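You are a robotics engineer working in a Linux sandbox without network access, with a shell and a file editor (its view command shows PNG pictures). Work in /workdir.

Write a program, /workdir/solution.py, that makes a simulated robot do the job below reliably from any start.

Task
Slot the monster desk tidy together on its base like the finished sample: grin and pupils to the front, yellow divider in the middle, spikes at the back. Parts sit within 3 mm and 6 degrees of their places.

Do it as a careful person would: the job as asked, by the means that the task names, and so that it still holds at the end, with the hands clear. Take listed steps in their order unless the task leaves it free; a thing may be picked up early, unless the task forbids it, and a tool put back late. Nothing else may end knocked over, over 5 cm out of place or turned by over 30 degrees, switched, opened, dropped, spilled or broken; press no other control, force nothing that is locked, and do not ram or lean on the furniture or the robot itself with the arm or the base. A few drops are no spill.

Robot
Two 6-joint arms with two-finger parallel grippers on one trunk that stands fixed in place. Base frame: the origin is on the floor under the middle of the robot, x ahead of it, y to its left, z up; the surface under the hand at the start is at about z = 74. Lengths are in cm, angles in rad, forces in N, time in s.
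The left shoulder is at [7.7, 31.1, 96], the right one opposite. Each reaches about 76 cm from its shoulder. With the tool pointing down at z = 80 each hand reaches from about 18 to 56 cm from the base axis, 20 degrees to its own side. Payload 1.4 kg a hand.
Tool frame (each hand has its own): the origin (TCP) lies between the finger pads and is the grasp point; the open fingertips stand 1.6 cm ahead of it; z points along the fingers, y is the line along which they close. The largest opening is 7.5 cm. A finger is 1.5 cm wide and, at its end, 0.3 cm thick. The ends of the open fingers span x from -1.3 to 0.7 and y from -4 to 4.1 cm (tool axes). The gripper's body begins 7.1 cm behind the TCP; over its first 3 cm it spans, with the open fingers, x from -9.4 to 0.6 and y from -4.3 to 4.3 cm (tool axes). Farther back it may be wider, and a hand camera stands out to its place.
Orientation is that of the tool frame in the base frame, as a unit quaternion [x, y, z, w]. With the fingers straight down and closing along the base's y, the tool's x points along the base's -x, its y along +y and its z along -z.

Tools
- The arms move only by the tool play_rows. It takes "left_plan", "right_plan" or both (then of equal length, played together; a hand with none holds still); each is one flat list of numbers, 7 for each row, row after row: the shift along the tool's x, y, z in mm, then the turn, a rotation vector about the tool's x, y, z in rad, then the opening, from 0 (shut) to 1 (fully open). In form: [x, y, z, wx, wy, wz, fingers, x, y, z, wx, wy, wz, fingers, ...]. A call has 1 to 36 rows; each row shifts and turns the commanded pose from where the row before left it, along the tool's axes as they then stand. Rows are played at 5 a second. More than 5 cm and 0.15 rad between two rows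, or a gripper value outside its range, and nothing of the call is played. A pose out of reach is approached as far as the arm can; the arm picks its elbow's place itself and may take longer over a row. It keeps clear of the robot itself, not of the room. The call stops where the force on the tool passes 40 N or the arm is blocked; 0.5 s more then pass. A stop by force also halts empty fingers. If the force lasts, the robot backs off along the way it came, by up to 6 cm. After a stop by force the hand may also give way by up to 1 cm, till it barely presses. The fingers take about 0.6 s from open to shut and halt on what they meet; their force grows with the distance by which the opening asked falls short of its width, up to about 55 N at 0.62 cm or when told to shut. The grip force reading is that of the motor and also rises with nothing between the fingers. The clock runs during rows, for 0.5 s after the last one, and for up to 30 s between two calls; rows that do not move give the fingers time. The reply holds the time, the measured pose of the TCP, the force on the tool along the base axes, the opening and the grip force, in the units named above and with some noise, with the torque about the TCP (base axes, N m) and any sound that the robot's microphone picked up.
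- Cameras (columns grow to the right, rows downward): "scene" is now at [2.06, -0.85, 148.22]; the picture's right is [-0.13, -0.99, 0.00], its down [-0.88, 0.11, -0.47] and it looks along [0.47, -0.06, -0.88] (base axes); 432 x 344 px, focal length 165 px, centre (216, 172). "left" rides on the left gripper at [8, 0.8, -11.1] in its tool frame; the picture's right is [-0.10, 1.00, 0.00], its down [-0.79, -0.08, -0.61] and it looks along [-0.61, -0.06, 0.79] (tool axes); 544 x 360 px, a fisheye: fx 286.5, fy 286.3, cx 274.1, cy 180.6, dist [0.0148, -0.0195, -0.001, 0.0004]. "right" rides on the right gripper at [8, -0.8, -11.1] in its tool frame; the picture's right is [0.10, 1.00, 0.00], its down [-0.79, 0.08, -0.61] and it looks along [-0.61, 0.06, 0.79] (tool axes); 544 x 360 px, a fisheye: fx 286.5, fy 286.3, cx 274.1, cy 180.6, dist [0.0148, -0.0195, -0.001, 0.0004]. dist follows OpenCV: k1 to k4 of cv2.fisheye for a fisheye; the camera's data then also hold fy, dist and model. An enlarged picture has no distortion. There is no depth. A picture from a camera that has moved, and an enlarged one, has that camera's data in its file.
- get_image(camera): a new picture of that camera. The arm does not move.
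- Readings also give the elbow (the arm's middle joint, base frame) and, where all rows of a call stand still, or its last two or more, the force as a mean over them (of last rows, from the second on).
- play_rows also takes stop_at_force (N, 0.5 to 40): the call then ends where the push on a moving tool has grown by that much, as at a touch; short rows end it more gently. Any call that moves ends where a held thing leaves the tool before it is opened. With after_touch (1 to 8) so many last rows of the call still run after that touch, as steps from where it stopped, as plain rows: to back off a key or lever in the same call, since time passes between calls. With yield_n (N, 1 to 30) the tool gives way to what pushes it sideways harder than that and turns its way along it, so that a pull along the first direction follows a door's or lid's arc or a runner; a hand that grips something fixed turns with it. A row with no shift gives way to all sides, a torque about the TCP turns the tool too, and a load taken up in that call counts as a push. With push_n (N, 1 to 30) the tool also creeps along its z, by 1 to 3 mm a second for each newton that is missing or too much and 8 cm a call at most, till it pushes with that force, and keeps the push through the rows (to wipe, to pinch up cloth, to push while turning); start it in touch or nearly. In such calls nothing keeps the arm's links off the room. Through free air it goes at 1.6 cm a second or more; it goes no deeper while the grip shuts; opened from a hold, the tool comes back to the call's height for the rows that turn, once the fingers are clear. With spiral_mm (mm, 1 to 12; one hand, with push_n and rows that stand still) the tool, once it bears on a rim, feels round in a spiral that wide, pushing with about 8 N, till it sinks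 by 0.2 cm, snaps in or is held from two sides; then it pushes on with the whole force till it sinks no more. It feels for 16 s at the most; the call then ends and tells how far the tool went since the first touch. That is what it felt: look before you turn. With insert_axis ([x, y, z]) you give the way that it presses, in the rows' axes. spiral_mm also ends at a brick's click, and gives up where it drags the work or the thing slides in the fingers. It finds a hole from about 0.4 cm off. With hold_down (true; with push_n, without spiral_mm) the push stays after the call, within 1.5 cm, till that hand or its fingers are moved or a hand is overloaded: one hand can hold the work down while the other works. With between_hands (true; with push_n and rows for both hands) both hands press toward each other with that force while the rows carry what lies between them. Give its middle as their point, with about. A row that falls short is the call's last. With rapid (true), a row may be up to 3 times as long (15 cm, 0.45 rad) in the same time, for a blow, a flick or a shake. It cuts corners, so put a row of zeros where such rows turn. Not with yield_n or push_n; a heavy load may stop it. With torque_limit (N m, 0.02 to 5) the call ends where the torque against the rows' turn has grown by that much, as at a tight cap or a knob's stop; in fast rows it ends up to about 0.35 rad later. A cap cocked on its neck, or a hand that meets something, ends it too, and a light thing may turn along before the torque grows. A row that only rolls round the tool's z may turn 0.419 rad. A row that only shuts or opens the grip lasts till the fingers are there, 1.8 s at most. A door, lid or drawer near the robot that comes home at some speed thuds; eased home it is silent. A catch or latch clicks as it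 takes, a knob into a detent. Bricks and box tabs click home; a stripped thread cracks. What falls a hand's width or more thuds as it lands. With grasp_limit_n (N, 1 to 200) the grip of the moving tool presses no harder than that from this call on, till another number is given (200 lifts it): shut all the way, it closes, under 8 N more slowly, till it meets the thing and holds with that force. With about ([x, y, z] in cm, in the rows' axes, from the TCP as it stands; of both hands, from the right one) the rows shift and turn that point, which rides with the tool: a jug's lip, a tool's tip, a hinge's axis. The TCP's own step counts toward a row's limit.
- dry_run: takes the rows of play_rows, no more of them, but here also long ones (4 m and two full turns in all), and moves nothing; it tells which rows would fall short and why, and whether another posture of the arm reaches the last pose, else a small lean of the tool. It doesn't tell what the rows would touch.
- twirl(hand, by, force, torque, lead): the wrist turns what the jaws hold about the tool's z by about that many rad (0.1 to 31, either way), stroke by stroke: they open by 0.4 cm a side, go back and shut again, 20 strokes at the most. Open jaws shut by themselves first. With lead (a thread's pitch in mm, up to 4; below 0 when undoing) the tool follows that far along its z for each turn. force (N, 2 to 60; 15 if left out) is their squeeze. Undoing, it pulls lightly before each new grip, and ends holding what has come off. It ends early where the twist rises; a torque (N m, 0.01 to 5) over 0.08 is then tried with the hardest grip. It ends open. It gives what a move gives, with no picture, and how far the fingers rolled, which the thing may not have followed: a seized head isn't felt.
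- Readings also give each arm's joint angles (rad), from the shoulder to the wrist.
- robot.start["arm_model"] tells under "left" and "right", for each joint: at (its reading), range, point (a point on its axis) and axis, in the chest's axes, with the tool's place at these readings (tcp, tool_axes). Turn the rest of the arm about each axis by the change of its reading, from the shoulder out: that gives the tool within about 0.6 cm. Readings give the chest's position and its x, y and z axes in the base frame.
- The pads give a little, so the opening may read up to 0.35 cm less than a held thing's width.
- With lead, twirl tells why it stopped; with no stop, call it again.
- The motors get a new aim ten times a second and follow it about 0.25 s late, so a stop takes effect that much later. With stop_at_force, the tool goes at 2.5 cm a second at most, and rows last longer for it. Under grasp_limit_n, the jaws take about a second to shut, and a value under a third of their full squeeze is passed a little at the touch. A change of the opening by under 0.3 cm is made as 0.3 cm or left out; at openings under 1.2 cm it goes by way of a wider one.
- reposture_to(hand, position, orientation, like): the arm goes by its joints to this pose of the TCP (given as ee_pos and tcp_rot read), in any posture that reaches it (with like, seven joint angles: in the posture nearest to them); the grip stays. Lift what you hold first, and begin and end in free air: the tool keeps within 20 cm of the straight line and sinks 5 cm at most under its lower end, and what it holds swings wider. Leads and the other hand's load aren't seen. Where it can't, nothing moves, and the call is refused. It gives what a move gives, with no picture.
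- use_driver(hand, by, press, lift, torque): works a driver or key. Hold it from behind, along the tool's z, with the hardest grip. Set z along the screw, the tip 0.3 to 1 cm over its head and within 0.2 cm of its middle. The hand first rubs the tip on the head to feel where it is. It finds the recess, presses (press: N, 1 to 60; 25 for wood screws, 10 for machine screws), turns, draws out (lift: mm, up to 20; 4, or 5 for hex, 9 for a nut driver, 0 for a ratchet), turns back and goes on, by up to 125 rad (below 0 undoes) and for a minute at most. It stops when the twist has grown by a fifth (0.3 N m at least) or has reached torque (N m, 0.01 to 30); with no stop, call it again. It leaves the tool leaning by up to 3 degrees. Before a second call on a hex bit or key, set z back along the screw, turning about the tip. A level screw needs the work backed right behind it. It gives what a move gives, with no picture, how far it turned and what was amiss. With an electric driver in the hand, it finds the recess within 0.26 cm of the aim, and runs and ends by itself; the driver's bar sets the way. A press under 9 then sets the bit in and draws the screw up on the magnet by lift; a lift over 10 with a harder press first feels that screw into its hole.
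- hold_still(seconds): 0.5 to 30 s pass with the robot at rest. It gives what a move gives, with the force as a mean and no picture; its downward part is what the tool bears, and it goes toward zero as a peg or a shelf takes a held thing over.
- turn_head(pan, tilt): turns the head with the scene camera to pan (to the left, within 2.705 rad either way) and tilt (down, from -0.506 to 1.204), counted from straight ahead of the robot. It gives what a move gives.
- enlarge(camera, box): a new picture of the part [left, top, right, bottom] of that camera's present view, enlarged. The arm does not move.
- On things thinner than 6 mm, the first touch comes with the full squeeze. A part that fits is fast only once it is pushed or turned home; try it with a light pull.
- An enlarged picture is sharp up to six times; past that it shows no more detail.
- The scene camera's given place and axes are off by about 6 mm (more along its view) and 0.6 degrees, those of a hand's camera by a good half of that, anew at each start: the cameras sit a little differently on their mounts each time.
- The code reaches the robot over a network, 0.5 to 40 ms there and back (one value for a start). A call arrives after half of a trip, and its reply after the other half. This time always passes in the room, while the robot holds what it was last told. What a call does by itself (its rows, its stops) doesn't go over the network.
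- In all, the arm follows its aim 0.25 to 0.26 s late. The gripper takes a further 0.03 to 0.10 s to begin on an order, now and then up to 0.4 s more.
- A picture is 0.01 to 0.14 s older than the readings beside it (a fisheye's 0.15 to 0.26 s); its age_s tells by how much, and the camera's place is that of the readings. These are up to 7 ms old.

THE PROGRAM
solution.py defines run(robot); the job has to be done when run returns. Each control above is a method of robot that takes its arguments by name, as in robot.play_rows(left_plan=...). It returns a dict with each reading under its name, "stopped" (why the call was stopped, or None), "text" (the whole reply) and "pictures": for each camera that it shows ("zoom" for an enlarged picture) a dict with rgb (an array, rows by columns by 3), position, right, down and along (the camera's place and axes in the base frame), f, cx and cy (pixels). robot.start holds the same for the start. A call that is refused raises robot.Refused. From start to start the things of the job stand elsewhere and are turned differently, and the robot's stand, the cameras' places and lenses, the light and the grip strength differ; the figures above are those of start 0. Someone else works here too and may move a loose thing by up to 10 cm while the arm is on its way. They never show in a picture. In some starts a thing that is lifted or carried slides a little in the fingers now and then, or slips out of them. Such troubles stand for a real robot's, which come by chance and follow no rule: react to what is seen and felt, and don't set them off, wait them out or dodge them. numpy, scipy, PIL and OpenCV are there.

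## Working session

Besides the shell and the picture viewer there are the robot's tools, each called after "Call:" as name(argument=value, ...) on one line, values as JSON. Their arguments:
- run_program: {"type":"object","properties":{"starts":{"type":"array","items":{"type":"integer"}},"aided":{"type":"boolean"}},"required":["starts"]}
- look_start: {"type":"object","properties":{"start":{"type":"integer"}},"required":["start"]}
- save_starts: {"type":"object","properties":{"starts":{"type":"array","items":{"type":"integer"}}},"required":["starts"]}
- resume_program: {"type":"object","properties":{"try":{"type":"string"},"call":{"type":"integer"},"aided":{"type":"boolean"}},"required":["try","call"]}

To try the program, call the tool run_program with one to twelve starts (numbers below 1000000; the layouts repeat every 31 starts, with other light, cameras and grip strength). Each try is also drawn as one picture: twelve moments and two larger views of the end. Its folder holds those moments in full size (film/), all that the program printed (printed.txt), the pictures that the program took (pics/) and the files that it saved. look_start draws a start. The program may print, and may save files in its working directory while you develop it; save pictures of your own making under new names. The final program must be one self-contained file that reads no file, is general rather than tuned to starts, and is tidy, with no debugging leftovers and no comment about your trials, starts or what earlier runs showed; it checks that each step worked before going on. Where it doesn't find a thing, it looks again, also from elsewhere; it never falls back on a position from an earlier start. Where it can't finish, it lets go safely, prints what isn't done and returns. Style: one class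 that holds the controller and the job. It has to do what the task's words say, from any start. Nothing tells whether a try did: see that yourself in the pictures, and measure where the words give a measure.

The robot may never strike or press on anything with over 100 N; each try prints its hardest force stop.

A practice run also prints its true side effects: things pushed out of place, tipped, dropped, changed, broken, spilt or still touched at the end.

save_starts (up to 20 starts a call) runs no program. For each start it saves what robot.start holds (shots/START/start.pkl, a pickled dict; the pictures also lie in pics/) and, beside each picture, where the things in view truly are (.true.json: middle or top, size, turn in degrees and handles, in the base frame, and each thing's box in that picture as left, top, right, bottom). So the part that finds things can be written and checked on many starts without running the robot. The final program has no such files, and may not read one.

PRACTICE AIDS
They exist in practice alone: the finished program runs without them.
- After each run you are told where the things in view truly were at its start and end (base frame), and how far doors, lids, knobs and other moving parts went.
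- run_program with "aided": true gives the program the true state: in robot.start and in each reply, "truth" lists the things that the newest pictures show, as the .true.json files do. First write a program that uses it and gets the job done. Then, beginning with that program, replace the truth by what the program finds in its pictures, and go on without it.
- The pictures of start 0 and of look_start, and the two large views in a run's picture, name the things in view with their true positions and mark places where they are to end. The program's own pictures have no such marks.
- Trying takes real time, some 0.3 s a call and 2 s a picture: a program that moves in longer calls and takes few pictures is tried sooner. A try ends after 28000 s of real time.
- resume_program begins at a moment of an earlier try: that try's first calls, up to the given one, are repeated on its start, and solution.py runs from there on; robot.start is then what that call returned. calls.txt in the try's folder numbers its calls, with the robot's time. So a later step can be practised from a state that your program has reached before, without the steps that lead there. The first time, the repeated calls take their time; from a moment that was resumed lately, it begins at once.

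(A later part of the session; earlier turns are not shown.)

```bash
cd /workdir; cat src/40_survey.py
```

```text
    # ---------------------------------------------------------------- finding things

    def head_view(self, middle, size):
        """Enlarged head pictures of an area of the table, joined into one view from above."""
        picture = self.read(self.robot.get_image(camera="scene"))["pictures"]["scene"]
        head, (height, width) = self.camera_pose(picture), picture["rgb"].shape[:2]
        lens = Record(pose=head, focal=picture["f"], centre=np.array([picture["cx"], picture["cy"]]))
        above = Record(pose=frame(-Y, -X, -Z, head[:3, 3]), centre=np.zeros(2),
                       focal=MAP_SCALE * (head[2, 3] - BOARD_Z))
        extent = (np.array(size[::-1]) * MAP_SCALE).astype(int)
        above.centre = extent / 2 - self.project(above, [*middle[:2], BOARD_Z])
        grid = np.stack(np.meshgrid(*(np.arange(count) + 0.5 for count in extent)), axis=-1)
        ground = self.unproject(above, grid, BOARD_Z)
        rays = (self.project(lens, ground) - lens.centre) / lens.focal
        mosaic = np.float32(self.sample(picture["rgb"], rays * lens.focal + lens.centre - 0.5))
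        tile = np.array([0.54, 0.43]) * lens.focal
        pixels = rays.reshape(-1, 2) * lens.focal + lens.centre
        low, high = np.percentile(pixels, (1, 99), axis=0)
        starts = [np.linspace(a, b - c, int(np.ceil((b - a) / c - 0.1)))
                  for a, b, c in zip(low, high, tile)]
        for corner in itertools.product(*starts):
            corner = np.clip(corner, 0, (width, height) - tile - 0.01)
            reply = self.robot.enlarge(camera="scene", box=[*corner, *(corner + tile)])
            zoom = self.read(reply)["pictures"]["zoom"]
            spots = rays * zoom["f"] + (zoom["cx"] - 0.5, zoom["cy"] - 0.5)
            covered = ((spots > 0) & (spots < np.array(zoom["rgb"].shape[1::-1]) - 1)).all(axis=-1)
            sharp = self.sample(zoom["rgb"], spots, cv2.INTER_CUBIC)[covered]
            if covered.any():
                mosaic[covered] = sharp * np.median((mosaic[covered] + 1) / (sharp + 1.0))
        return self.make_view("scene", mosaic, above.focal, above.centre, above.pose)

    def covered(self, view, bodies, margin):
        """The pixels that these bodies fill, with a margin in pixels."""
        mask = np.zeros(view.label.shape, np.uint8)
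        for body in bodies:
            for piece in body.shape.solids:
                pixels = self.project(view, place(body.pose, piece.corners))
                cv2.fillConvexPoly(mask, cv2.convexHull(np.round(pixels).astype(np.int32)), 1)
        return cv2.dilate(mask, np.ones((2 * margin + 1,) * 2, np.uint8)) > 0

    def blobs(self, view, mask, height):
        """Where the larger patches of a mask lie if they are at that height, the largest first."""
        mask = cv2.morphologyEx(mask.astype(np.uint8), cv2.MORPH_OPEN, np.ones((3, 3), np.uint8))
        _, _, stats, centres = cv2.connectedComponentsWithStats(mask)
        spots = self.unproject(view, centres[1:], height)
        areas = stats[1:, 4] * ((spots - view.pose[:3, 3]) @ view.pose[:3, 2] / view.focal) ** 2
        return [spots[i] for i in np.argsort(-areas)[:8] if areas[i] > 4]

    def guesses(self, view, body, rests, spot, radius):
        """Scored poses of a body near a spot, one for each way of resting and heading."""
        pixel = length(view.pose[:3, 3] - spot) / view.focal
        pitch = max(radius / 28, 2 * pixel)
        line = np.arange(-radius, radius + pitch / 2, pitch)
        offsets, found = np.stack(np.meshgrid(line, line, [0]), axis=-1).reshape(-1, 3), []
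        for rest in rests:
            body.pose = shift(*(spot - place(rest, body.shape.middle))[:2]) @ rest
            edges = self.outline(view, body, alone=radius > 4)
            if len(edges) > 12:
                share, edges = min(1, len(edges) / 30), edges[::len(edges) // 90 + 1]
                pixels, normals, flow = self.trace(view, body.pose, edges)
                moved = pixels + np.moveaxis(flow[..., :3] @ rest[:3, :3].T @ offsets.T, -1, 0)
                score = self.nearness(view, edges, moved, normals, max(2.0, pitch / pixel))
                found.append((share * score.max(), shift(*offsets[score.argmax()]) @ body.pose))
        return found

    def discover(self, view, body, guesses, doubts, trials=4, least=0.5):
        """Fits the best guesses in turn and keeps the one that the view bears out best."""
        before, results = self.snapshot(), []
        for _, pose in sorted(guesses, key=lambda guess: -guess[0])[:trials]:
            self.assume(body, pose, doubts(pose))
            self.fit(view, [body])
            merit = (body.support - 0.35) * np.sqrt(len(body.spots))
            results.append((merit, body.support, pose, self.snapshot()))
            self.restore(before, view)
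        merit, support, pose, after = max(results, key=lambda result: result[0], default=[0] * 4)
        if support < least or merit < 1.5:
            return False
        body.anchor, body.holder, body.support = pose, None, support
        self.bodies.append(body)
        self.restore(after, view)
        return True

    @staticmethod
    def headings(rest, step, end=360):
        return [turn(Z * (angle - 90) * DEGREE) @ rest for angle in np.arange(0, end, step)]

    @staticmethod
    def resting(cm, degrees, sink=0.03, lean=0.3):
        """The doubts of a thing that rests on something level, as a function of its pose."""
        return lambda pose: np.kron(np.eye(2), np.abs(pose[:3, :3].T)) @ doubt(
            (cm, cm, sink), (lean, lean, degrees))

    def find_set_up(self, view):
        """Finds the sample, the panels in their stands, the base and the board."""
        upright, known = shift(z=BOARD_Z), [body.kind for body in self.bodies]
        colours = {"sample": ORANGE, **PANEL_COLOURS}
        for kind in ("sample", "side", "side", "spiked", "divider", "face"):
            if kind in known:
                known.remove(kind)
                continue
            body = self.new_body(kind)
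            free = ~self.covered(view, self.landmarks(), 3)
            rests = self.headings(upright, 10, 360 if kind in ("sample", "face") else 180)
            spots = self.blobs(view, (view.label == colours[kind]) & free, BOARD_Z + 5)[:3]
            guesses = [guess for spot in spots for guess in self.guesses(
                view, body, rests, spot, 10 if kind == "sample" else 5)]
            if self.discover(view, body, guesses, self.resting(0.6, 5)) and kind != "sample":
                stand = self.new_body("stand")
                self.assume(stand, body.pose, doubt(0.1, 0.5))
                self.bodies.append(stand)
        if self.bodies and not self.base:
            base = self.new_body("base")
            spot = np.mean([body.pose[:3, 3] for body in self.bodies], axis=0)
            rests = self.headings(turn(-Z * np.pi / 2) @ upright, 10, 180)
            guesses = self.guesses(view, base, rests, spot, 22)
            if self.discover(view, base, guesses, self.resting(0.8, 5, 0.01, 0.05)):
                self.base, self.board = base, self.new_body("board")
                self.assume(self.board, base.pose, doubt((1.5, 1.5, 0.01), (0.02, 0.02, 0.5)))
                self.bodies.append(self.board)
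                self.fit(view, self.landmarks())
                self.fit(view, [self.board])
                self.bodies.append(Record(kind="room", shape=SHAPES["room"], holder=None, slot=None,
                                          anchor=self.board.pose, pose=self.board.pose))

    def follow_base(self, view):
        """Finds the base again, with all that stands on it, should it have been moved."""
        before = self.snapshot()
        for cm in (0.02, 1.5, 5, 5, 5, 5):
            self.jostle(cm, 3 * cm)
            self.fit(view, self.assembly())
            if self.base.support > 0.5:
                return
            self.restore(before, view)
        raise Trouble("the base is not to be seen")

    def white_spots(self, view, known, scale):
        """Where patches that might be loose eyes lie, the likeliest first."""
        blue = np.clip(view.image[..., 2], 0, 255).astype(np.uint8)
        blue[known] = np.median(blue)
        contrast = blue / (cv2.medianBlur(blue, min(int(4 * scale), 120) * 2 + 1) + 8.0)
        white = (view.label == GREY) & (contrast > 1.08) & ~known
        white = cv2.morphologyEx(white.astype(np.uint8), cv2.MORPH_OPEN,
                                 np.ones((int(0.5 * scale) + 1,) * 2, np.uint8))
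        _, patches, stats, centres = cv2.connectedComponentsWithStats(white)
        found = [((contrast[patches == i].mean() - 1) * min(area / 5, 1, 12 / area), i)
                 for i, area in enumerate(stats[:, 4] / scale ** 2) if i and 1 < area < 30]
        return [self.unproject(view, centres[i], BOARD_Z + 1.2) for _, i in sorted(found, reverse=True)]

    def hints(self, view, kind):
        """Spots near the board at which the view shows what may be an unknown part of this kind."""
        scale = view.focal * max(-view.pose[2, 2], 0.3) / (view.pose[2, 3] - BOARD_Z)
        if kind == "eye":
            known = self.landmarks() + self.named("eye") + self.grippers()
            spots = self.white_spots(view, self.covered(view, known, int(0.7 * scale)), scale)
        else:
            known = self.covered(view, self.named("sample", kind), int(0.7 * scale))
            spots = self.blobs(view, (view.label == PANEL_COLOURS[kind]) & ~known, BOARD_Z + 2)
        return [spot for spot in spots
                if (np.abs(place(inverse(self.board.pose), spot)) < (54, 24, 9)).all()]

    def floor_heights(self, spot, margin):
        """The heights of the surfaces within a margin of a spot."""
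        outside = (np.abs(place(inverse(self.board.pose), spot)) - self.board.shape.high)[:2].max()
        return [height for height, there in ((BOARD_Z, outside < margin), (TABLE_Z, outside > -margin))
                if there]

    @staticmethod
    def grounded(body, pose, height):
        """The pose, raised or lowered till the body touches a level surface."""
        lowest = place(pose, np.vstack([piece.corners for piece in body.shape.solids]))[:, 2].min()
        return shift(z=height - lowest) @ pose

    def pupil_seen(self, view, eye):
        """Turns an eye's estimate so that its pupil is where the view shows it, if it does."""
        facing = unit(place(inverse(eye.pose), view.pose[:3, 3]) - EYE_MIDDLE * Z)[1]
        ring = np.array([(np.cos(a), 0, np.sin(a)) for a in np.arange(12) * np.pi / 6])
        middle = np.array([0, np.sign(facing) * EYE_THICKNESS / 2, 1.44])
        points = place(eye.pose, middle + np.vstack([0.45 * ring, 1.05 * ring]))
        if abs(facing) < 0.3 or self.hidden(points, view.pose[:3, 3], self.bodies + self.grippers()).sum() > 6:
            return False
        inner, outer = self.sample(view.image, self.project(view, points).reshape(2, -1, 2))[..., 1]
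        if (np.mean(inner < 0.9 * outer) > 0.6) != (facing < 0):
            self.assume(eye, eye.pose @ HALF_TURN, doubt(0.1, 2), eye.holder)
        return True

    def make_out(self, view, kind):
        """A so far unknown part of this kind that a close view shows, or None."""
        ways, radius, doubts = ((EYE_RESTS, 1.6, self.resting(0.3, 8, 0.05, 1.5)) if kind == "eye"
                                else (PANEL_RESTS, 3.9, self.resting(0.7, 8, 0.7, 8)))
        for spot in self.hints(view, kind)[:2]:
            body = self.new_body(kind)
            rests = [self.grounded(body, pose, height) for height in self.floor_heights(spot, 1.5)
                     for way in ways for pose in self.headings(way, 15)]
            if self.discover(view, body, self.guesses(view, body, rests, spot, radius), doubts, 10, 0.6):
                return body
        return None

    def look_for(self, kind, spots):
        """Looks closely at one spot after another till no part of this kind is missing."""
        box = SHAPES[kind].radius * block((-1, 1), (-1, 1), (0, 0.3)).corners
        for spot in spots:
            if not self.missing(kind):
                break
            if all(length(body.pose[:3, 3] - spot) > 3.5 for body in self.named(kind)):
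                view = self.view_of(spot + 0.6 * box, [(-0.5, 0, 1)], 300)
                self.observe(view)
                body = self.make_out(view, kind)
                if body:
                    self.examine(body)

    def missing(self, kind):
        return len(self.named(kind)) < sum(name == kind for name, _ in SEATS.values())

    def examine(self, body):
        """Looks at a part from two sides; one that is not there is forgotten."""
        self.unsettle(body, 0.15, 2.0)
        seen = False
        for axis in (1,) if body.kind == "eye" else (1, 0):
            way = body.pose[:3, axis]
            view = self.view_of(place(body.pose, body.shape.box.corners), [Z + way, Z - way])
            self.observe(view, body)
            seen |= body.support > 0.55 and (body.kind != "eye" or self.pupil_seen(view, body))
        if not seen:
            self.forget(body)

    def review(self, view):
        """Folds a view in and examines each part that it does not bear out."""
        self.observe(view)
        for body in [body for body in self.named("eye", *PANEL_COLOURS)
                     if not body.holder and len(body.spots) > 20 and body.support < 0.5]:
            self.examine(body)

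    def view_of(self, points, towards, least=200):
        """Brings a hand's camera to where it sees these points, and takes a picture."""
        for hand in sorted(HANDS, key=lambda hand: (bool(self.load(hand)), -HANDS[hand] * points[0, 1])):
            self.park(OTHER[hand])
            path = self.way_to_view(hand, points, towards, (20, 25, 33, 44))
            if path is not None:
                self.move(hand, path)
                return self.hand_view(hand, points, least)
        raise Trouble("no camera can be brought to look")
```

```bash
cd /workdir; cat src/50_motion.py src/60_plan.py
```

```text
    # ---------------------------------------------------------------- moving

    def play(self, hand, path=(), opening=None, still=0, **options):
        """Moves an arm by the steps between its reading and these joint readings."""
        arm = self.arms[hand]
        arm.opening = arm.opening if opening is None else opening
        fingers, pose, rows = np.clip(arm.opening / MAX_OPENING, 0, 1), arm.reading, []
        for goal in arm_chain(hand, np.reshape(path, (-1, 6)))[0]:
            step, pose = gap(np.eye(4), inverse(pose) @ goal), goal
            count = int(max(length(step[:3]) / 4.8, length(step[3:]) / 0.145)) + 1
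            step /= count
            rows += [[*10 * step[:3] @ turn(i * step[3:])[:3, :3], *step[3:], fingers]
                     for i in range(count)]
        rows += [[0] * 6 + [fingers]] * still
        for first in range(0, len(rows), 36):
            plan = {hand + "_plan": np.ravel(rows[first:first + 36]).tolist()}
            if self.read(self.robot.play_rows(**plan, **options))["stopped"]:
                return False
        return True

    def move(self, hand, path):
        """Plays a path and makes sure that nothing was met or lost on it."""
        arm, load, free = self.arms[hand], self.load(hand), self.play(hand, path, still=1)
        if not free:
            self.play(hand, still=4)
        if load and arm.width < 0.25:
            self.forget(load)
            raise Trouble(f"the {load.kind} slipped out of the {hand} hand")
        if not free or length(gap(arm.reading, arm_chain(hand, path[-1])[0])[:3]) > 3.5:
            raise Trouble(f"the {hand} hand was stopped on its way")

    def line(self, hand, goal, pitch=0.7):
        """The joint readings along a straight way to a tool pose."""
        start = self.tool(hand)
        step = gap(start, goal)
        count = int(max(length(step[:3]) / pitch, length(step[3:]) / 0.06)) + 1
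        tools = [shift(*share * step[:3]) @ turn(share * step[3:], start[:3, 3]) @ start
                 for share in np.arange(1, count + 1) / count]
        angles, slack = self.solve(hand, np.array(tools))
        if slack.min() < -0.03:
            raise Trouble(f"the {hand} hand cannot reach its goal")
        return angles

    def steer(self, hand, goal, tolerance=0.1, tries=3):
        """Brings the tool to a nearby pose, going by the readings; returns what is left."""
        for attempt in range(tries + 1):
            error = gap(self.tool(hand), goal)
            left = max(length(error[:3]), 8 * length(error[3:]))
            if left < tolerance or attempt == tries:
                return left
            self.move(hand, self.line(hand, goal))

    @staticmethod
    def distances(points, radii, bodies, limit=4.0):
        """For sets of balls, how far each set stays from the bodies, up to a limit."""
        least = np.full(len(points), limit)
        low, high = points.min(axis=1), points.max(axis=1)
        for body in bodies:
            middle = place(body.pose, body.shape.middle)
            sets = np.flatnonzero(length(np.clip(middle, low, high) - middle)
                                  < body.shape.radius + radii.max() + limit)
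            local = place(inverse(body.pose), points[sets])
            apart = np.maximum(body.shape.low - local, local - body.shape.high).max(axis=-1) - radii
            which, ball = np.nonzero(apart < least[sets, None])
            for piece in body.shape.solids if len(which) else ():
                height = (local[which, ball] @ piece.planes[:, :3].T + piece.planes[:, 3]).max(axis=1)
                np.minimum.at(least, sets[which], height - radii[ball])
        return least

    def clearance(self, hand, angles, opening, bodies, others=None, load=None):
        """How far an arm at these joint readings keeps from bodies and from the robot."""
        true = angles + self.estimate[self.arms[hand].slot[:6]]
        tools = self.trunk(hand) @ arm_chain(hand, true)[0]
        probes, balls = gripper_probes(round(opening, 1)), arm_balls(hand, angles)
        if load:
            points = place(inverse(self.tool(hand)) @ load.pose, skin(load.shape.solids, 1.0))
            probes = np.vstack([probes, np.c_[points, np.zeros(len(points))]])
        gaps = [self.distances(place(tools, probes[:, :3]), probes[:, 3], bodies),
                self.distances(balls[:, 6:11], np.full(5, LINK_RADIUS), bodies),
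                (length(balls[:, 9:, :2]) - 8.0).min(axis=1) - LINK_RADIUS,
                (length(balls[:, 11:, None] - balls[:, None, :4]) - HAND_BALLS[:, 3:] - 4.0).min(axis=(1, 2))]
        for other in [self.arms[OTHER[hand]].angles] if others is None else others:
            gaps.append(room_between(balls, arm_balls(OTHER[hand], other[None])[0], KEEP_OUT))
        return np.min(gaps, axis=0)

    def route(self, hand, goal, effort=400):
        """A free path of joint readings to the goal, or None; it is grown from both ends."""
        arm, load = self.arms[hand], self.load(hand)
        bodies, ends = self.besides(load) + [self.arms[OTHER[hand]].gripper], np.array([arm.angles, goal])
        margins = self.clearance(hand, ends, arm.width, bodies, load=load)
        margins = np.minimum(margins - 0.15, 0.7 * margins)
        spots = arm_chain(hand, ends)[0][:, :3, 3]

        def leg(start, end):
            return np.linspace(start, end, int(np.abs((end - start) * JOINT_PACE).max()) + 2)[1:]

        def free(start, end, care):
            path = leg(start, end)
            away = length(arm_chain(hand, path)[0][:, None, :3, 3] - spots)
            needed = np.minimum((margins + 0.2 * care * np.maximum(away - 1, 0)).min(axis=1), 2 * care)
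            parts = [part for part in np.array_split(np.arange(len(path)), 3) if len(part)]
            return all((self.clearance(hand, path[part], arm.width, bodies, load=load)
                        > needed[part]).all() for part in parts)

        trees = [[[end]] for end in ends]
        for count in range(effort):
            tree, others, care = trees[count % 2], trees[1 - count % 2], 1 - count / 700
            branch = tree[self.random.integers(len(tree)) * (self.random.random() < 0.6)]
            if count:
                wildness = min(count / 40, 1) * self.random.random()
                lift = self.random.uniform(2, 10) * (Z + wildness * self.random.normal(size=3))
                stop = arm_angles(hand, shift(*lift) @ arm_chain(hand, branch[-1])[0])[0]
                stop += self.random.normal(0, 0.25 * wildness, 6)
                stop = np.clip(stop, *(JOINT_RANGE + (0.03, -0.03)).T)
                if arm_angles(hand, arm_chain(hand, stop)[0])[1] < 0 or not free(branch[-1], stop, care):
                    continue
                branch = branch + [stop]
                tree.append(branch)
            other = others[self.random.integers(len(others))]
            if free(branch[-1], other[-1], care):
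                stops = (branch + other[::-1])[::1 - count % 2 * 2]
                legs = [leg(start, end) for start, end in zip(stops, stops[1:])]
                return np.vstack([np.vstack([way[:3], way[3:-3:2], way[3:][-3:], way[-1:]])
                                  for way in legs])
        return None

    def withdraw(self, hand):
        """Draws a hand that is among things straight out from them."""
        load, tool = self.load(hand), self.tool(hand)
        angles, slack = self.solve(hand, np.array([
            shift(z=way) @ tool if load else self.backed_off(tool, way) for way in np.arange(0, 12, 0.7)]))
        clear = self.clearance(hand, angles, self.arms[hand].width, self.besides(load), [], load) > 0.6
        count = np.argmax(clear | (slack < 0))
        if count:
            self.move(hand, angles[1:count + 1])

    def travel(self, hand, goal):
        """Takes the tool to a pose by a free path."""
        angles = self.solve(hand, goal)[0]
        if np.abs(angles - self.arms[hand].angles).max() > 0.03:
            self.withdraw(hand)
            path = self.route(hand, angles)
            if path is None:
                raise Trouble(f"the {hand} hand has no free way")
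            self.move(hand, path)

    def park(self, hand):
        if length(self.tool(hand)[:3, 3] - PARKING[hand]) > 4:
            self.travel(hand, shift(*PARKING[hand]) @ TOOL_DOWN)

    # ---------------------------------------------------------------- looking

    def hand_view(self, hand, points, least=200):
        """A hand camera's picture, enlarged round these points."""
        lens = self.arms[hand].lens
        size = np.array(lens["rgb"].shape[1::-1])
        local = place(inverse(self.tool(hand) @ self.eyepoint(hand)), points)
        angles = np.arctan2(length(local[:, :2]), local[:, 2])
        pixels = (lens["cx"], lens["cy"]) + lens["f"] * angles[:, None] * unit(local[:, :2])
        pixels = np.clip(pixels, (50, 0), size - (50, 0))
        low, high = pixels.min(axis=0), pixels.max(axis=0)
        half = np.clip((high - low).max() + 30, least, size[1]) / 2
        middle = np.clip((low + high) / 2, half, size - half)
        box = np.clip(np.round([middle - half, middle + half]), 0, size)
        zoom = self.read(self.robot.enlarge(camera=hand, box=box.ravel().tolist()))["pictures"]["zoom"]
        return self.make_view(hand, zoom["rgb"], zoom["f"], (zoom["cx"], zoom["cy"]))

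    def observe(self, view, focus=None):
        """Folds a view into the estimate; tells whether the body in focus is there.

        Should that body not fit, it is sought in a wider range.
        """
        bodies, before = self.named("eye") + self.landmarks(), self.snapshot()
        self.fit(view, bodies)
        sure = [body for body in bodies if len(body.spots) < 20 or body.support > 0.35]
        if len(sure) < len(bodies):
            self.restore(before, view)
            self.fit(view, sure)
        if focus is None or focus.support > 0.6:
            return True
        count, support, after = len(focus.spots), focus.support, self.snapshot()
        for scale in (1, 3):
            self.restore(before, view)
            self.fit(view, [body for body in sure if body is not focus])
            self.unsettle(focus, 0.35 * scale, 3.5 * scale)
            self.fit(view, [focus])
            if focus.support > max(support + 0.3, 0.65) and len(focus.spots) > 0.6 * count:
                return True
        self.restore(after, view)
        focus.support = support
        return support > 0.3

    def unsettle(self, body, cm, degrees):
        """Allows for a body having slid between the fingers, or on what it rests on."""
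        if body.holder:
            closing = np.abs(body.pose[:3, :3].T @ self.tool(body.holder)[:3, 1])
            self.loosen(body.slot, doubt(cm * (1 - closing), degrees * closing))
        else:
            self.loosen(body.slot, self.resting(cm, degrees, 0.4 * cm, 0.7 * degrees)(body.pose))

    def assembly(self):
        """The base and what stands on it."""
        return [body for body in self.named("base", "eye", *PANEL_COLOURS)
                if not body.holder and length(gap(self.base.pose, body.pose)[:2]) < 6.5]

    def jostle(self, cm, degrees):
        """Allows for the assembly having been pushed, and for unbraced sides having tipped."""
        rates = np.zeros((len(self.estimate), 6))
        for body in self.assembly():
            rates[body.slot] = adjoint(inverse(body.pose) @ self.base.pose)
            if body.kind == "side" and not self.occupant("divider"):
                self.loosen(body.slot, doubt(0, (degrees, 0, 0)))
        self.covariance += rates * doubt((cm, cm, 0), (0, 0, degrees)) ** 2 @ rates.T

    def look(self, hand, body, *more, least=200):
        corners = np.vstack([place(part.pose, part.shape.box.corners) for part in (body, *more)])
        return self.observe(self.hand_view(hand, corners, least), body)

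    def way_to_view(self, hand, points, towards, distances=(24, 29, 37, 46), others=None, margin=2.5):
        """A path to where the camera sees the points from near a given direction, or None."""
        arm, load, spot = self.arms[hand], self.load(hand), points.mean(axis=0)
        headings, pitches = np.meshgrid(np.arange(24) * np.pi / 12, np.arange(18, 85, 13) * DEGREE)
        outward, sideways = arm_plane(headings.ravel())
        sights = link(np.pi / 2 + pitches.ravel(), outward)
        cameras = np.array([frame(side, np.cross(sight, side), sight, spot)
                            for sight, side in zip(sights, sideways)])
        mounts = np.array([shift(z=-distance) @ turn(Z * roll * np.pi / 6) @ turn(-X * aim * DEGREE)
                           @ inverse(self.eyepoint(hand)) for distance in distances
                           for roll in range(12) for aim in (10, 20)])
        tools = (cameras[:, None] @ mounts).reshape(-1, 4, 4)
        angles, slack = self.solve(hand, tools)
        turned = np.arccos(np.clip(-sights @ unit(np.array(towards)).T, -1, 1)).min(axis=1)
        costs = np.repeat(turned, len(mounts)) + 0.06 * length(angles - arm.angles)
        costs += np.tile(0.015 * length(mounts[:, :3, 3]), len(cameras))
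        order = [i for i in np.argsort(costs) if slack[i] > 0.25]
        screens, found, tries = self.besides(load) + [self.arms[OTHER[hand]].gripper], [], 0
        riders = [(body.shape, inverse(self.tool(hand)) @ body.pose) for body in (arm.gripper, load) if body]
        for first in range(0, len(order), 50):
            batch = np.array(order[first:first + 50])
            for i in batch[self.clearance(hand, angles[batch], arm.width, screens, others, load) > margin]:
                own = [Record(shape=outer, pose=tools[i] @ pose) for outer, pose in riders]
                camera = (tools[i] @ self.eyepoint(hand))[:3, 3]
                found.append((costs[i] + 2 * self.hidden(points, camera, screens + own).mean(), i))
            while found and (len(found) > 120 or min(found)[0] < costs[batch[-1]] or len(batch) < 50):
                best, tries = min(found)[1], tries + 1
                path = self.route(hand, angles[best], 60)
                if path is not None or tries > 8:
                    return path
                found = [entry for entry in found if length(angles[entry[1]] - angles[best]) > 0.5]
        return None

    # ---------------------------------------------------------------- planning
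    # A part goes from station to station. Each station has a cost for each hand and grasp.

    @staticmethod
    def backed_off(tools, distance=4.5):
        """The tool poses from which these are approached."""
        closing, tools = tools[..., :3, 1], tools.copy()
        upward = Z - closing[..., 2:] * closing
        tools[..., :3, 3] += distance * unit(0.7 * upward - tools[..., :3, 2])
        return tools

    @staticmethod
    def holds(grasps, taking=False):
        """The tool's poses in a part's axes while it takes the part, or once it carries it."""
        return np.array([turn(X * grasp.lean, grasp.pose[:3, 3]) @ grasp.pose
                         if taking and grasp.lean else grasp.pose for grasp in grasps])

    def present_grasp(self, body):
        """The number of the grasp that is most like the way in which a part is held."""
        errors = self.holds(GRASPS[body.kind]) - inverse(body.pose) @ self.tool(body.holder)
        return ((errors * (5, 5, 5, 1)) ** 2).sum(axis=(1, 2)).argmin()

    def station(self, body, pose, rise, action=None):
        """A pose at which a part is left by this action or, without one, is taken."""
        tools, costs = pose @ self.holds(GRASPS[body.kind], taking=not action), []
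        corners = np.array([(x, y, z) for x, z in ((-9.6, -5.2), (10.5, -9.7)) for y in (-4, 4)])
        headroom = place(tools, corners)[..., 2].min(axis=1) - TABLE_Z
        for hand in HANDS:
            slack = self.solve(hand, np.array([tools, shift(z=rise) @ tools, self.backed_off(tools)]))[1]
            slack = (slack + [[0], [0.02], [0.04]]).min(axis=0)
            cost = (6 * np.maximum(0.2 - slack, 0) + 50 * np.maximum(0.08 - slack, 0)
                    + 0.12 * np.maximum(6 - headroom, 0) + self.setbacks * self.random.random(len(tools)))
            costs.append(np.where((slack > 0.03) & (headroom > 0), cost, np.inf))
        return Record(pose=pose, tools=tools, costs=np.array(costs), checked=set(), action=action,
                      taker=None)

    @staticmethod
    def in_hand(body, side, index):
        """The station of a part that one hand holds by this grasp."""
        costs = np.full((2, len(GRASPS[body.kind])), np.inf)
        costs[side, index] = 0
        return Record(costs=costs, checked={(side, index)})

    def origin(self, body):
        if body.holder:
            return self.in_hand(body, list(HANDS).index(body.holder), self.present_grasp(body))
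        return self.station(body, body.pose, LIFT)

    def is_free(self, body, station, side, index):
        """Whether a grasp at a station was checked before; if not, it gets its full cost now."""
        if (side, index) in station.checked:
            return True
        station.checked.add((side, index))
        hand, grasp = list(HANDS)[side], GRASPS[body.kind][index]
        if station.taker:
            if self.meeting(body, hand, grasp.pose, station.taker) is None:
                station.costs[side, index] = np.inf
            return False
        tools = np.array([self.backed_off(station.tools[index], back) for back in (0, 1.5, 3, 4.5)])
        least, own = (self.clearance(hand, self.solve(hand, tools)[0], grasp.opening, bodies, []).min()
                      for bodies in (self.besides(body), [Record(shape=body.shape, pose=station.pose)]))
        clear = min(least, own) > (0.1 if grasp.firm else -0.15)
        station.costs[side, index] += 1.5 * max(0.6 - least, 0) if clear else np.inf
        return False

    def free_spots(self, body, count):
        """Places on the board with room round them and within good reach."""
        grid = np.stack(np.meshgrid(np.arange(-37, 38, 2), np.arange(-12, 13, 2), [0]), -1)
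        spots = place(self.board.pose, grid.reshape(-1, 3))
        others = [other for other in self.besides(body) if other.kind not in FURNITURE]
        room = self.distances(spots[:, None] + 1.5 * Z, np.zeros(1), others, 11.0)
        reach = np.min([np.abs(length(spots - SHOULDER * (1, side, 1)) - 40) for side in (1, -1)], axis=0)
        merit, chosen = room - 0.25 * reach, []
        for _ in range(count):
            chosen.append(spots[merit.argmax()])
            merit[length(spots - chosen[-1]) < 14] = -np.inf
        return chosen

    def stopovers(self, body):
        """Pairs of stations at which a part can be set down and taken anew.

        An eye may be let go at a slant, from which it settles by itself.
        """
        pairs, slants = [], np.array([0, 9, -9, 18, -18] if body.kind == "eye" else [0]) * DEGREE
        for spot, way in itertools.product(self.free_spots(body, 3), STEADY_RESTS):
            for rest in self.headings(way, 30):
                rest = self.grounded(body, shift(*spot) @ rest, BOARD_Z)
                taken = self.station(body, rest, LIFT)
                for slant in slants:
                    pose = self.grounded(body, rest @ turn(X * slant), BOARD_Z)
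                    left = self.station(body, pose, LIFT, functools.partial(self.set_down, pose, rest))
                    left.costs += 3.0 - 0.5 * rest[2, 2] + 5 * abs(slant)
                    pairs.append((left, taken))
        return pairs

    def relays(self, body):
        """Pairs of stations at which one hand passes a panel to the other."""
        grasps, pairs = GRASPS[body.kind], []
        balls = place(self.holds(grasps), HAND_BALLS[:, :3])
        for index, grasp in enumerate(grasps):
            if grasp.firm and not grasp.lean:
                room = room_between(balls, balls[index], HAND_BALLS[:, 3])
                for side in (0, 1):
                    costs = np.full((2, len(grasps)), np.inf)
                    costs[side, room > 1] = 2.5 + 0.5 * np.maximum(3 - room[room > 1], 0)
                    pairs.append((Record(costs=costs, checked=set(), taker=grasp,
                                         action=functools.partial(self.hand_over, grasp)),
                                  self.in_hand(body, 1 - side, index)))
        return pairs

    def meeting(self, body, giver, hold, grasp):
        """A pose in the air at which a held panel can be taken by the other hand, or None."""
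        poses = np.tile(np.eye(4), (4000, 1, 1))
        poses[:, :3, :3] = Rotation.from_quat(self.random.normal(size=(len(poses), 4))).as_matrix()
        poses[:, :3, 3] = self.random.uniform((30, -10, 94), (48, 10, 106), (len(poses), 3))
        poses = poses @ shift(*-body.shape.middle)
        angles, slack, merit = {}, 0.35, 0
        for hand, tools in ((giver, poses @ hold), (OTHER[giver], poses @ grasp.pose)):
            angles[hand], margin = self.solve(hand, np.array([tools, self.backed_off(tools)]))
            slack, merit = np.minimum(slack, margin.min(axis=0)), merit - 0.1 * tools[:, 2, 2]
        for i in [i for i in np.argsort(-slack - merit) if slack[i] > 0.12][:20]:
            if all(self.clearance(hand, angles[hand][:, i], grasp.opening, self.besides(body),
                                  angles[OTHER[hand]][:1, i]).min() > 0.8 for hand in HANDS):
                return poses[i]
        return None

    def cheapest(self, body, start, ends, stops=()):
        """The cost and the first move of the cheapest chain of up to four moves."""
        effort = np.array([[np.inf if self.load(hand) and body.holder != hand else 0] for hand in HANDS])
        effort = effort + [grasp.cost for grasp in GRASPS[body.kind]]

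        def best(taken, onward):
            costs = taken.costs + onward.costs
            side, index = divmod(costs.argmin(), costs.shape[1])
            end, later = onward.choices[onward.which[side, index]]
            return costs[side, index], [(taken, end, side, index), *later]

        for _ in range(1500):
            choices, costs = [(end, []) for end in ends], [end.costs for end in ends]
            for level in range(4 if stops else 1):
                onward = Record(choices=choices[:], costs=np.min(costs, 0) + effort,
                                which=np.argmin(costs, 0))
                del choices[len(ends):], costs[len(ends):]
                for left, taken in stops if level < 3 else ():
                    cost, chain = best(taken, onward)
                    if np.isfinite(cost):
                        choices.append((left, chain))
                        costs.append(left.costs + cost)
            cost, chain = best(start, onward)
            if np.isinf(cost):
                break
            if all([self.is_free(body, station, side, index)
                    for *stations, side, index in chain for station in stations]):
                _, end, side, index = chain[0]
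                return Record(cost=cost, body=body, hand=list(HANDS)[side], action=end.action,
                              grasp=GRASPS[body.kind][index])
        return Record(cost=np.inf)

    def plan(self, body, seat):
        """The next move that brings a part nearer to its seat."""
        start = self.origin(body)
        ends = [self.station(body, self.seat_pose(seat) @ way, JOINTS[body.kind][0][0] + 2.5,
                             functools.partial(self.insert, seat, way)) for way in self.ways_round(body)]
        for end in ends:
            end.costs[:, [not grasp.firm for grasp in GRASPS[body.kind]]] = np.inf
        move = self.cheapest(body, start, ends)
        if move.cost > 4:
            stops = self.stopovers(body) if body.kind == "eye" else self.relays(body)
            move = self.cheapest(body, start, ends, stops)
        return move

    @staticmethod
    def ways_round(body):
        return [np.eye(4)] if body.kind in ("face", "eye") else [np.eye(4), HALF_TURN]

    def seat_pose(self, seat):
        """Where a seat is, going by the base and by how the parts that bear it stand."""
        kind, pose = SEATS[seat]
        bearers = [self.misfit(name).sway for name in JOINTS[kind][1]]
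        drift = np.mean(bearers, axis=0) if bearers else np.zeros(3)
        return shift(*np.clip(drift[:2], -0.5, 0.5)) @ self.base.pose @ pose

    def misfit(self, seat):
        """The part nearest to a seat, how far its top is off, and its errors in place and angle."""
        kind, pose = SEATS[seat]
        pose, results = self.base.pose @ pose, [Record(body=None, sway=np.zeros(3), distance=np.inf)]
        for body in self.named(kind):
            results.append(Record(
                body=body, sway=place(body.pose - pose, Z * body.shape.high[2]),
                distance=length(place(body.pose - pose, body.shape.middle)),
                angle=min(length(gap(pose @ way, body.pose)[3:]) for way in self.ways_round(body))))
        return min(results, key=lambda result: result.distance)

    def occupant(self, seat):
        fit = self.misfit(seat)
        return fit.body if fit.distance < 0.25 and fit.angle < 4 * DEGREE and not fit.body.holder else None

    def loose(self, kind):
        seated = [self.occupant(seat) for seat in SEATS]
        return [body for body in self.named(kind) if not any(body is other for other in seated)]
```

```bash
cd /workdir; cat src/70_job.py src/90_tail.py
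```

```text
    # ---------------------------------------------------------------- handling

    def approach(self, hand, body, grasp):
        """Brings the open fingers round a part, looking again on the way."""
        hold = self.holds([grasp], taking=True)[0]
        self.play(hand, opening=grasp.opening, still=1)
        self.travel(hand, self.backed_off(body.pose @ hold))
        for back in (4.5, 2.9) if grasp.firm else (4.5, 2.0, 0.9):
            self.steer(hand, self.backed_off(body.pose @ hold, back), min(0.2, back / 14), 2)
            if not self.look(hand, body):
                if not body.holder:
                    self.examine(body)
                raise Trouble(f"the {body.kind} is not where it was")
        if self.steer(hand, body.pose @ hold, 0.12, 3) > 0.7:
            raise Trouble(f"the {hand} hand cannot get at the {body.kind}")

    def take(self, hand, body, grasp):
        """Picks a part up, or takes it from the other hand.

        A leaning pinch pulls the soft arm aside and cocks the panel in its stand. It is kept
        light, and the hand is brought back before it lifts.
        """
        self.approach(hand, body, grasp)
        pose, tool = body.pose, self.tool(hand)
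        self.play(hand, opening=0, still=6, grasp_limit_n=LIGHT_GRIP if grasp.lean else GRIP_FORCE)
        if abs(self.arms[hand].width - grasp.width + 0.1) > 0.35 + 2 * abs(grasp.lean):
            self.play(hand, opening=grasp.opening, still=3)
            self.unsettle(body, 0.3, 3.0)
            raise Trouble(f"the {hand} hand missed the {body.kind}")
        if body.holder:
            self.release(body, self.centred(hand, pose, grasp), doubt(0.1, 1.5), hand)
            return
        if grasp.lean:
            self.steer(hand, tool, 0.35, 2)
        self.assume(body, self.centred(hand, pose, grasp), doubt(0.04, 1.0), hand)
        self.unsettle(body, 0.15, 1.0)
        if self.steer(hand, shift(z=LIFT) @ tool, 0.6, 3) > 1.5:
            self.release(body, pose, doubt(0.3, 4.0))
            self.examine(body)
            raise Trouble(f"the {body.kind} sticks")
        if grasp.lean:
            self.play(hand, still=5, grasp_limit_n=GRIP_FORCE)

    def centred(self, hand, pose, grasp):
        """A part's pose once the fingers have squared it up between their pads."""
        tool = self.tool(hand)
        closing = (pose @ grasp.pose)[:3, 1]
        pose = turn(np.cross(closing, tool[:3, 1]), tool[:3, 3]) @ pose
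        return shift(*tool[:3, 1] * ((tool - pose @ grasp.pose)[:3, 3] @ tool[:3, 1])) @ pose

    def carrier(self, body, pose):
        """The tool pose at which a held part has this pose."""
        return pose @ inverse(body.pose) @ self.tool(body.holder)

    def watch(self, body, cameras):
        """Sees how the held part stands now; it may have slid since the last look."""
        for hand in cameras:
            if hand != body.holder:
                self.unsettle(body, 0.1, 0.7)
            self.look(hand, body, *[self.base][:hand == body.holder])

    def post_watcher(self, body, goal, height):
        """Brings the other hand's camera to face the held part; returns the cameras to go by."""
        hand, other = body.holder, OTHER[body.holder]
        tools = [self.carrier(body, shift(z=z) @ goal) for z in (0, height / 2, height)]
        angles = self.solve(hand, np.array(tools + [self.backed_off(tools[0])]))[0]
        points = place(shift(z=height / 2) @ goal, skin([body.shape.box], 2.5))
        across = unit(self.carrier(body, goal)[:3, 1] * (1, 1, 0))
        path = self.way_to_view(other, points, [0.6 * Z + across, 0.6 * Z - across], others=angles)
        if path is None:
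            return [hand]
        self.move(other, path)
        return [other, hand]

    def lower(self, body, goal, mouths, cameras):
        """Lowers the held part step by step till it bears on something; returns its height.

        The goal is asked for anew at each step. Above the mouth of a joint the part waits
        till it is lined up. The soft arm presses by as much as it lags behind its orders.
        """
        arm, hand, lag, waits = self.arms[body.holder], body.holder, 0.0, 0
        feet = body.shape.box.corners * (1, 0, 0)
        for _ in range(50):
            height = body.pose[2, 3] - goal()[2, 3]
            if lag > PRESS * (1 if np.abs(height - np.r_[mouths, 0]).min() < 0.45 else 2):
                break
            error = length(place(shift(z=height) @ goal() - body.pose, feet) * (1, 1, 0.3)).max()
            ahead = [height - mouth for mouth in mouths if mouth < height + 0.2]
            step = np.clip(0.45 * ahead[0], 0.35, 2.0) if ahead else np.clip(height, 0.6, 2.0)
            if ahead and 0.15 < ahead[0] < 0.7 and error > 0.13 and waits < 4 and cameras:
                step, waits = 0.05, waits + 1
            elif step > 0.5:
                waits = 0
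            level = arm.reading[2, 3]
            path = self.line(hand, self.carrier(body, shift(z=height - step) @ goal()))
            self.move(hand, path)
            ordered, sunk = level - arm_chain(hand, path[-1])[0][2, 3], level - arm.reading[2, 3]
            if height - sunk < mouths[0] + 0.25:
                lag = max(ordered - sunk + (lag if sunk < 0.3 else min(lag, 0.2)), 0)
                self.jostle(0.02 + 0.1 * lag, 0.1 + 0.4 * lag)
            near = any(0 < height - sunk - mouth < 1.5 for mouth in mouths)
            self.watch(body, cameras if near else cameras[:1])
        return height

    def release(self, body, pose, doubts, taker=None):
        """Lets a part go, which then settles near this pose, and draws the hand back."""
        hand, grasp = body.holder, GRASPS[body.kind][self.present_grasp(body)]
        self.play(hand, opening=self.arms[hand].width + 0.45, still=3)
        if grasp.firm:
            self.play(hand, opening=grasp.opening + 1.5 * (body.kind == "side"), still=2)
        self.assume(body, pose, doubts, taker)
        self.move(hand, self.line(hand, self.backed_off(self.tool(hand))))

    def insert(self, seat, way, body):
        """Puts the held part into its seat."""
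        hand, (mouths, bearers) = body.holder, JOINTS[body.kind]

        def goal():
            return self.seat_pose(seat) @ way

        hover = mouths[0] + 3.0
        if length(gap(body.pose, goal())[:2]) > 2:
            self.look(hand, body)
            self.travel(hand, self.carrier(body, shift(z=hover) @ goal()))
        cameras = self.post_watcher(body, goal(), hover)
        self.unsettle(body, 0.3, 2.0)
        self.watch(body, cameras)
        for _ in range(5):
            if self.base.support < 0.3 and len(self.base.spots) > 60 or not all(map(self.occupant, bearers)):
                raise Trouble(f"what should bear the {body.kind} is out of place")
            if self.lower(body, goal, mouths, cameras) < 0.25:
                break
            self.move(hand, self.line(hand, shift(z=PRESS + 2.5) @ self.tool(hand)))
            self.jostle(0.15, 1.0)
            for bearer in bearers:
                self.look(hand, self.misfit(bearer).body)
            self.watch(body, cameras[::-1])
        else:
            raise Trouble(f"the {body.kind} does not go in")
        self.release(body, body.pose, doubt(0.12, (4.0 if body.kind == "side" else 1.5, 1.5, 1.5)))
        seen = [self.look(camera, body) and body.support > 0.55 for camera in cameras]
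        if not all(seen) or not self.occupant(seat):
            self.examine(body)
        if self.occupant(seat):
            self.fasten(body, self.base.pose @ SEATS[seat][1] @ way, doubt(0.04, (1.0, 0.3, 0.4)))

    def set_down(self, pose, rest, body):
        """Leaves the held part on the board at a pose, from which it settles into its rest."""
        hand = body.holder
        self.look(hand, body)
        self.travel(hand, self.carrier(body, shift(z=LIFT) @ pose))
        self.lower(body, lambda: pose, (0.3,), [])
        self.release(body, rest, self.resting(0.4, 5, 0.05, 1.5)(rest))
        if not self.look(hand, body):
            self.examine(body)

    def hand_over(self, grasp, body):
        """Passes the held panel to the other hand, which takes it by this grasp."""
        giver = body.holder
        self.look(giver, body)
        pose = self.meeting(body, giver, inverse(body.pose) @ self.tool(giver), grasp)
        if pose is None:
            raise Trouble("the hands cannot meet")
        self.travel(giver, self.carrier(body, pose))
        self.unsettle(body, 0.2, 2.0)
        self.look(giver, body)
        self.take(OTHER[giver], body, grasp)

    def carry_out(self, moves):
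        """Makes the cheapest of these moves; tells whether there was a possible one."""
        move = min(moves, key=lambda move: move.cost, default=Record(cost=np.inf))
        if np.isinf(move.cost):
            return False
        self.park(OTHER[move.hand])
        if not move.body.holder:
            self.take(move.hand, move.body, move.grasp)
        move.action(move.body)
        return True

    def put_away(self, body):
        """Leaves a part on a free spot of the board, if that can be done."""
        ends = [left for left, _ in self.stopovers(body)]
        self.carry_out([self.cheapest(body, self.origin(body), ends)])

    # ---------------------------------------------------------------- the job

    def survey(self):
        """Looks the table over with the head and checks what is known; returns that view."""
        for hand in sorted(HANDS, key=lambda hand: bool(self.load(hand))):
            self.park(hand)
        self.read(self.robot.turn_head(pan=0.0, tilt=1.05))
        view = self.head_view(WORK_AREA[:3, 3], (64, 124))
        if self.base:
            self.follow_base(view)
            self.review(view)
        else:
            self.find_set_up(view)
        return view

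    def calibrate(self, hand):
        """Learns an arm's errors from a view of the base and of its own fingertips."""
        points = place(self.base.pose, 1.2 * self.base.shape.box.corners + Z)
        path = self.way_to_view(hand, points, [(-1, HANDS[hand], 1.6)], margin=3.9)
        if path is not None:
            self.move(hand, path)
        view = self.hand_view(hand, points, 360)
        self.observe(view)
        self.fit(view, [self.arms[hand].gripper])
        self.park(hand)

    def seek(self, kind):
        """Looks for missing parts where the head sees a hint of them, then all over."""
        sweep = [(x, y, 1) for x in (0, 18, -18, 36, -36) for y in (11, -9)]
        self.look_for(kind, [*self.hints(self.survey(), kind)[:4], *place(self.board.pose, sweep)])

    def advance(self, seat):
        """Makes one move towards filling a seat."""
        kind, fit = SEATS[seat][0], self.misfit(seat)
        if fit.distance < 1.5 and not fit.body.holder:
            self.examine(fit.body)
            if self.occupant(seat):
                return
        if self.missing(kind):
            self.seek(kind)
        fit = self.misfit(seat)
        bodies = [fit.body] if fit.distance < 3 else self.loose(kind)
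        if not self.carry_out([self.plan(body, seat) for body in bodies]):
            for body in filter(None, map(self.load, HANDS)):
                self.put_away(body)
            raise Trouble(f"no {kind} can be brought to its place")

    def shut_in(self, eye):
        """Whether an eye will be hard to fetch once the panels are in their seats."""
        bodies = self.bodies
        self.bodies = [body for body in bodies if body.kind not in PANEL_COLOURS] + [
            Record(kind=kind, shape=SHAPES[kind], pose=self.base.pose @ pose, holder=None)
            for kind, pose in SEATS.values() if kind != "eye"]
        cost, self.bodies = self.plan(eye, "left eye").cost, bodies
        return cost > 12

    def fetch_eyes(self):
        """Brings eyes out from behind the base while that can still be done."""
        for eye in self.loose("eye"):
            if eye.pose[0, 3] > self.base.pose[0, 3] and self.shut_in(eye):
                self.put_away(eye)

    def confirm(self):
        """Checks the finished tidy from the front, once from each side."""
        points = place(self.base.pose, SHAPES["sample"].box.corners)
        for side in (1, -1):
            view = self.view_of(points, [self.base.pose[:3, :3] @ (0.5 * side, -1, 1)], 300)
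            self.jostle(0.05, 0.3)
            self.review(view)

    def open_seats(self):
        return [seat for seat in SEATS if not self.base or not self.occupant(seat)]

    def work(self):
        """Takes stock, fills the open seats in turn and checks the result."""
        view = self.survey()
        if not self.base:
            self.find_set_up(self.view_of(place(WORK_AREA, SHAPES["board"].box.corners), [Z], 360))
        if not self.base:
            raise Trouble("the base was not found")
        spots = self.hints(view, "eye")[:3]
        if not self.calibrated:
            for hand in HANDS:
                self.calibrate(hand)
            self.calibrated = True
        self.look_for("eye", spots)
        if self.missing("eye"):
            self.seek("eye")
        for _ in range(MAX_MOVES):
            if not self.open_seats():
                self.confirm()
            if not self.open_seats():
                return
            seat = self.open_seats()[0]
            if SEATS[seat][0] != "eye" and not any(map(self.load, HANDS)):
                self.fetch_eyes()
            self.advance(seat)
            if self.occupant(seat):
                self.setbacks = 0
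        raise Trouble("the parts do not stay in their places")

    def run(self):
        """Does the job, starting afresh after each setback, and leaves the hands empty and clear."""
        troubles = (Trouble, self.robot.Refused, np.linalg.LinAlgError)
        for _ in range(MAX_ATTEMPTS):
            try:
                self.work()
                break
            except troubles as trouble:
                print(f"Setback: {trouble}.")
                self.setbacks += 1
        for hand in HANDS:
            with contextlib.suppress(*troubles):
                if self.load(hand):
                    self.put_away(self.load(hand))
            with contextlib.suppress(*troubles):
                self.park(hand)
        left = self.open_seats()
        print(f"Not done: {', '.join(left)}." if left else "The desk tidy is complete.")


def run(robot):
    DeskTidyJob(robot).run()
```

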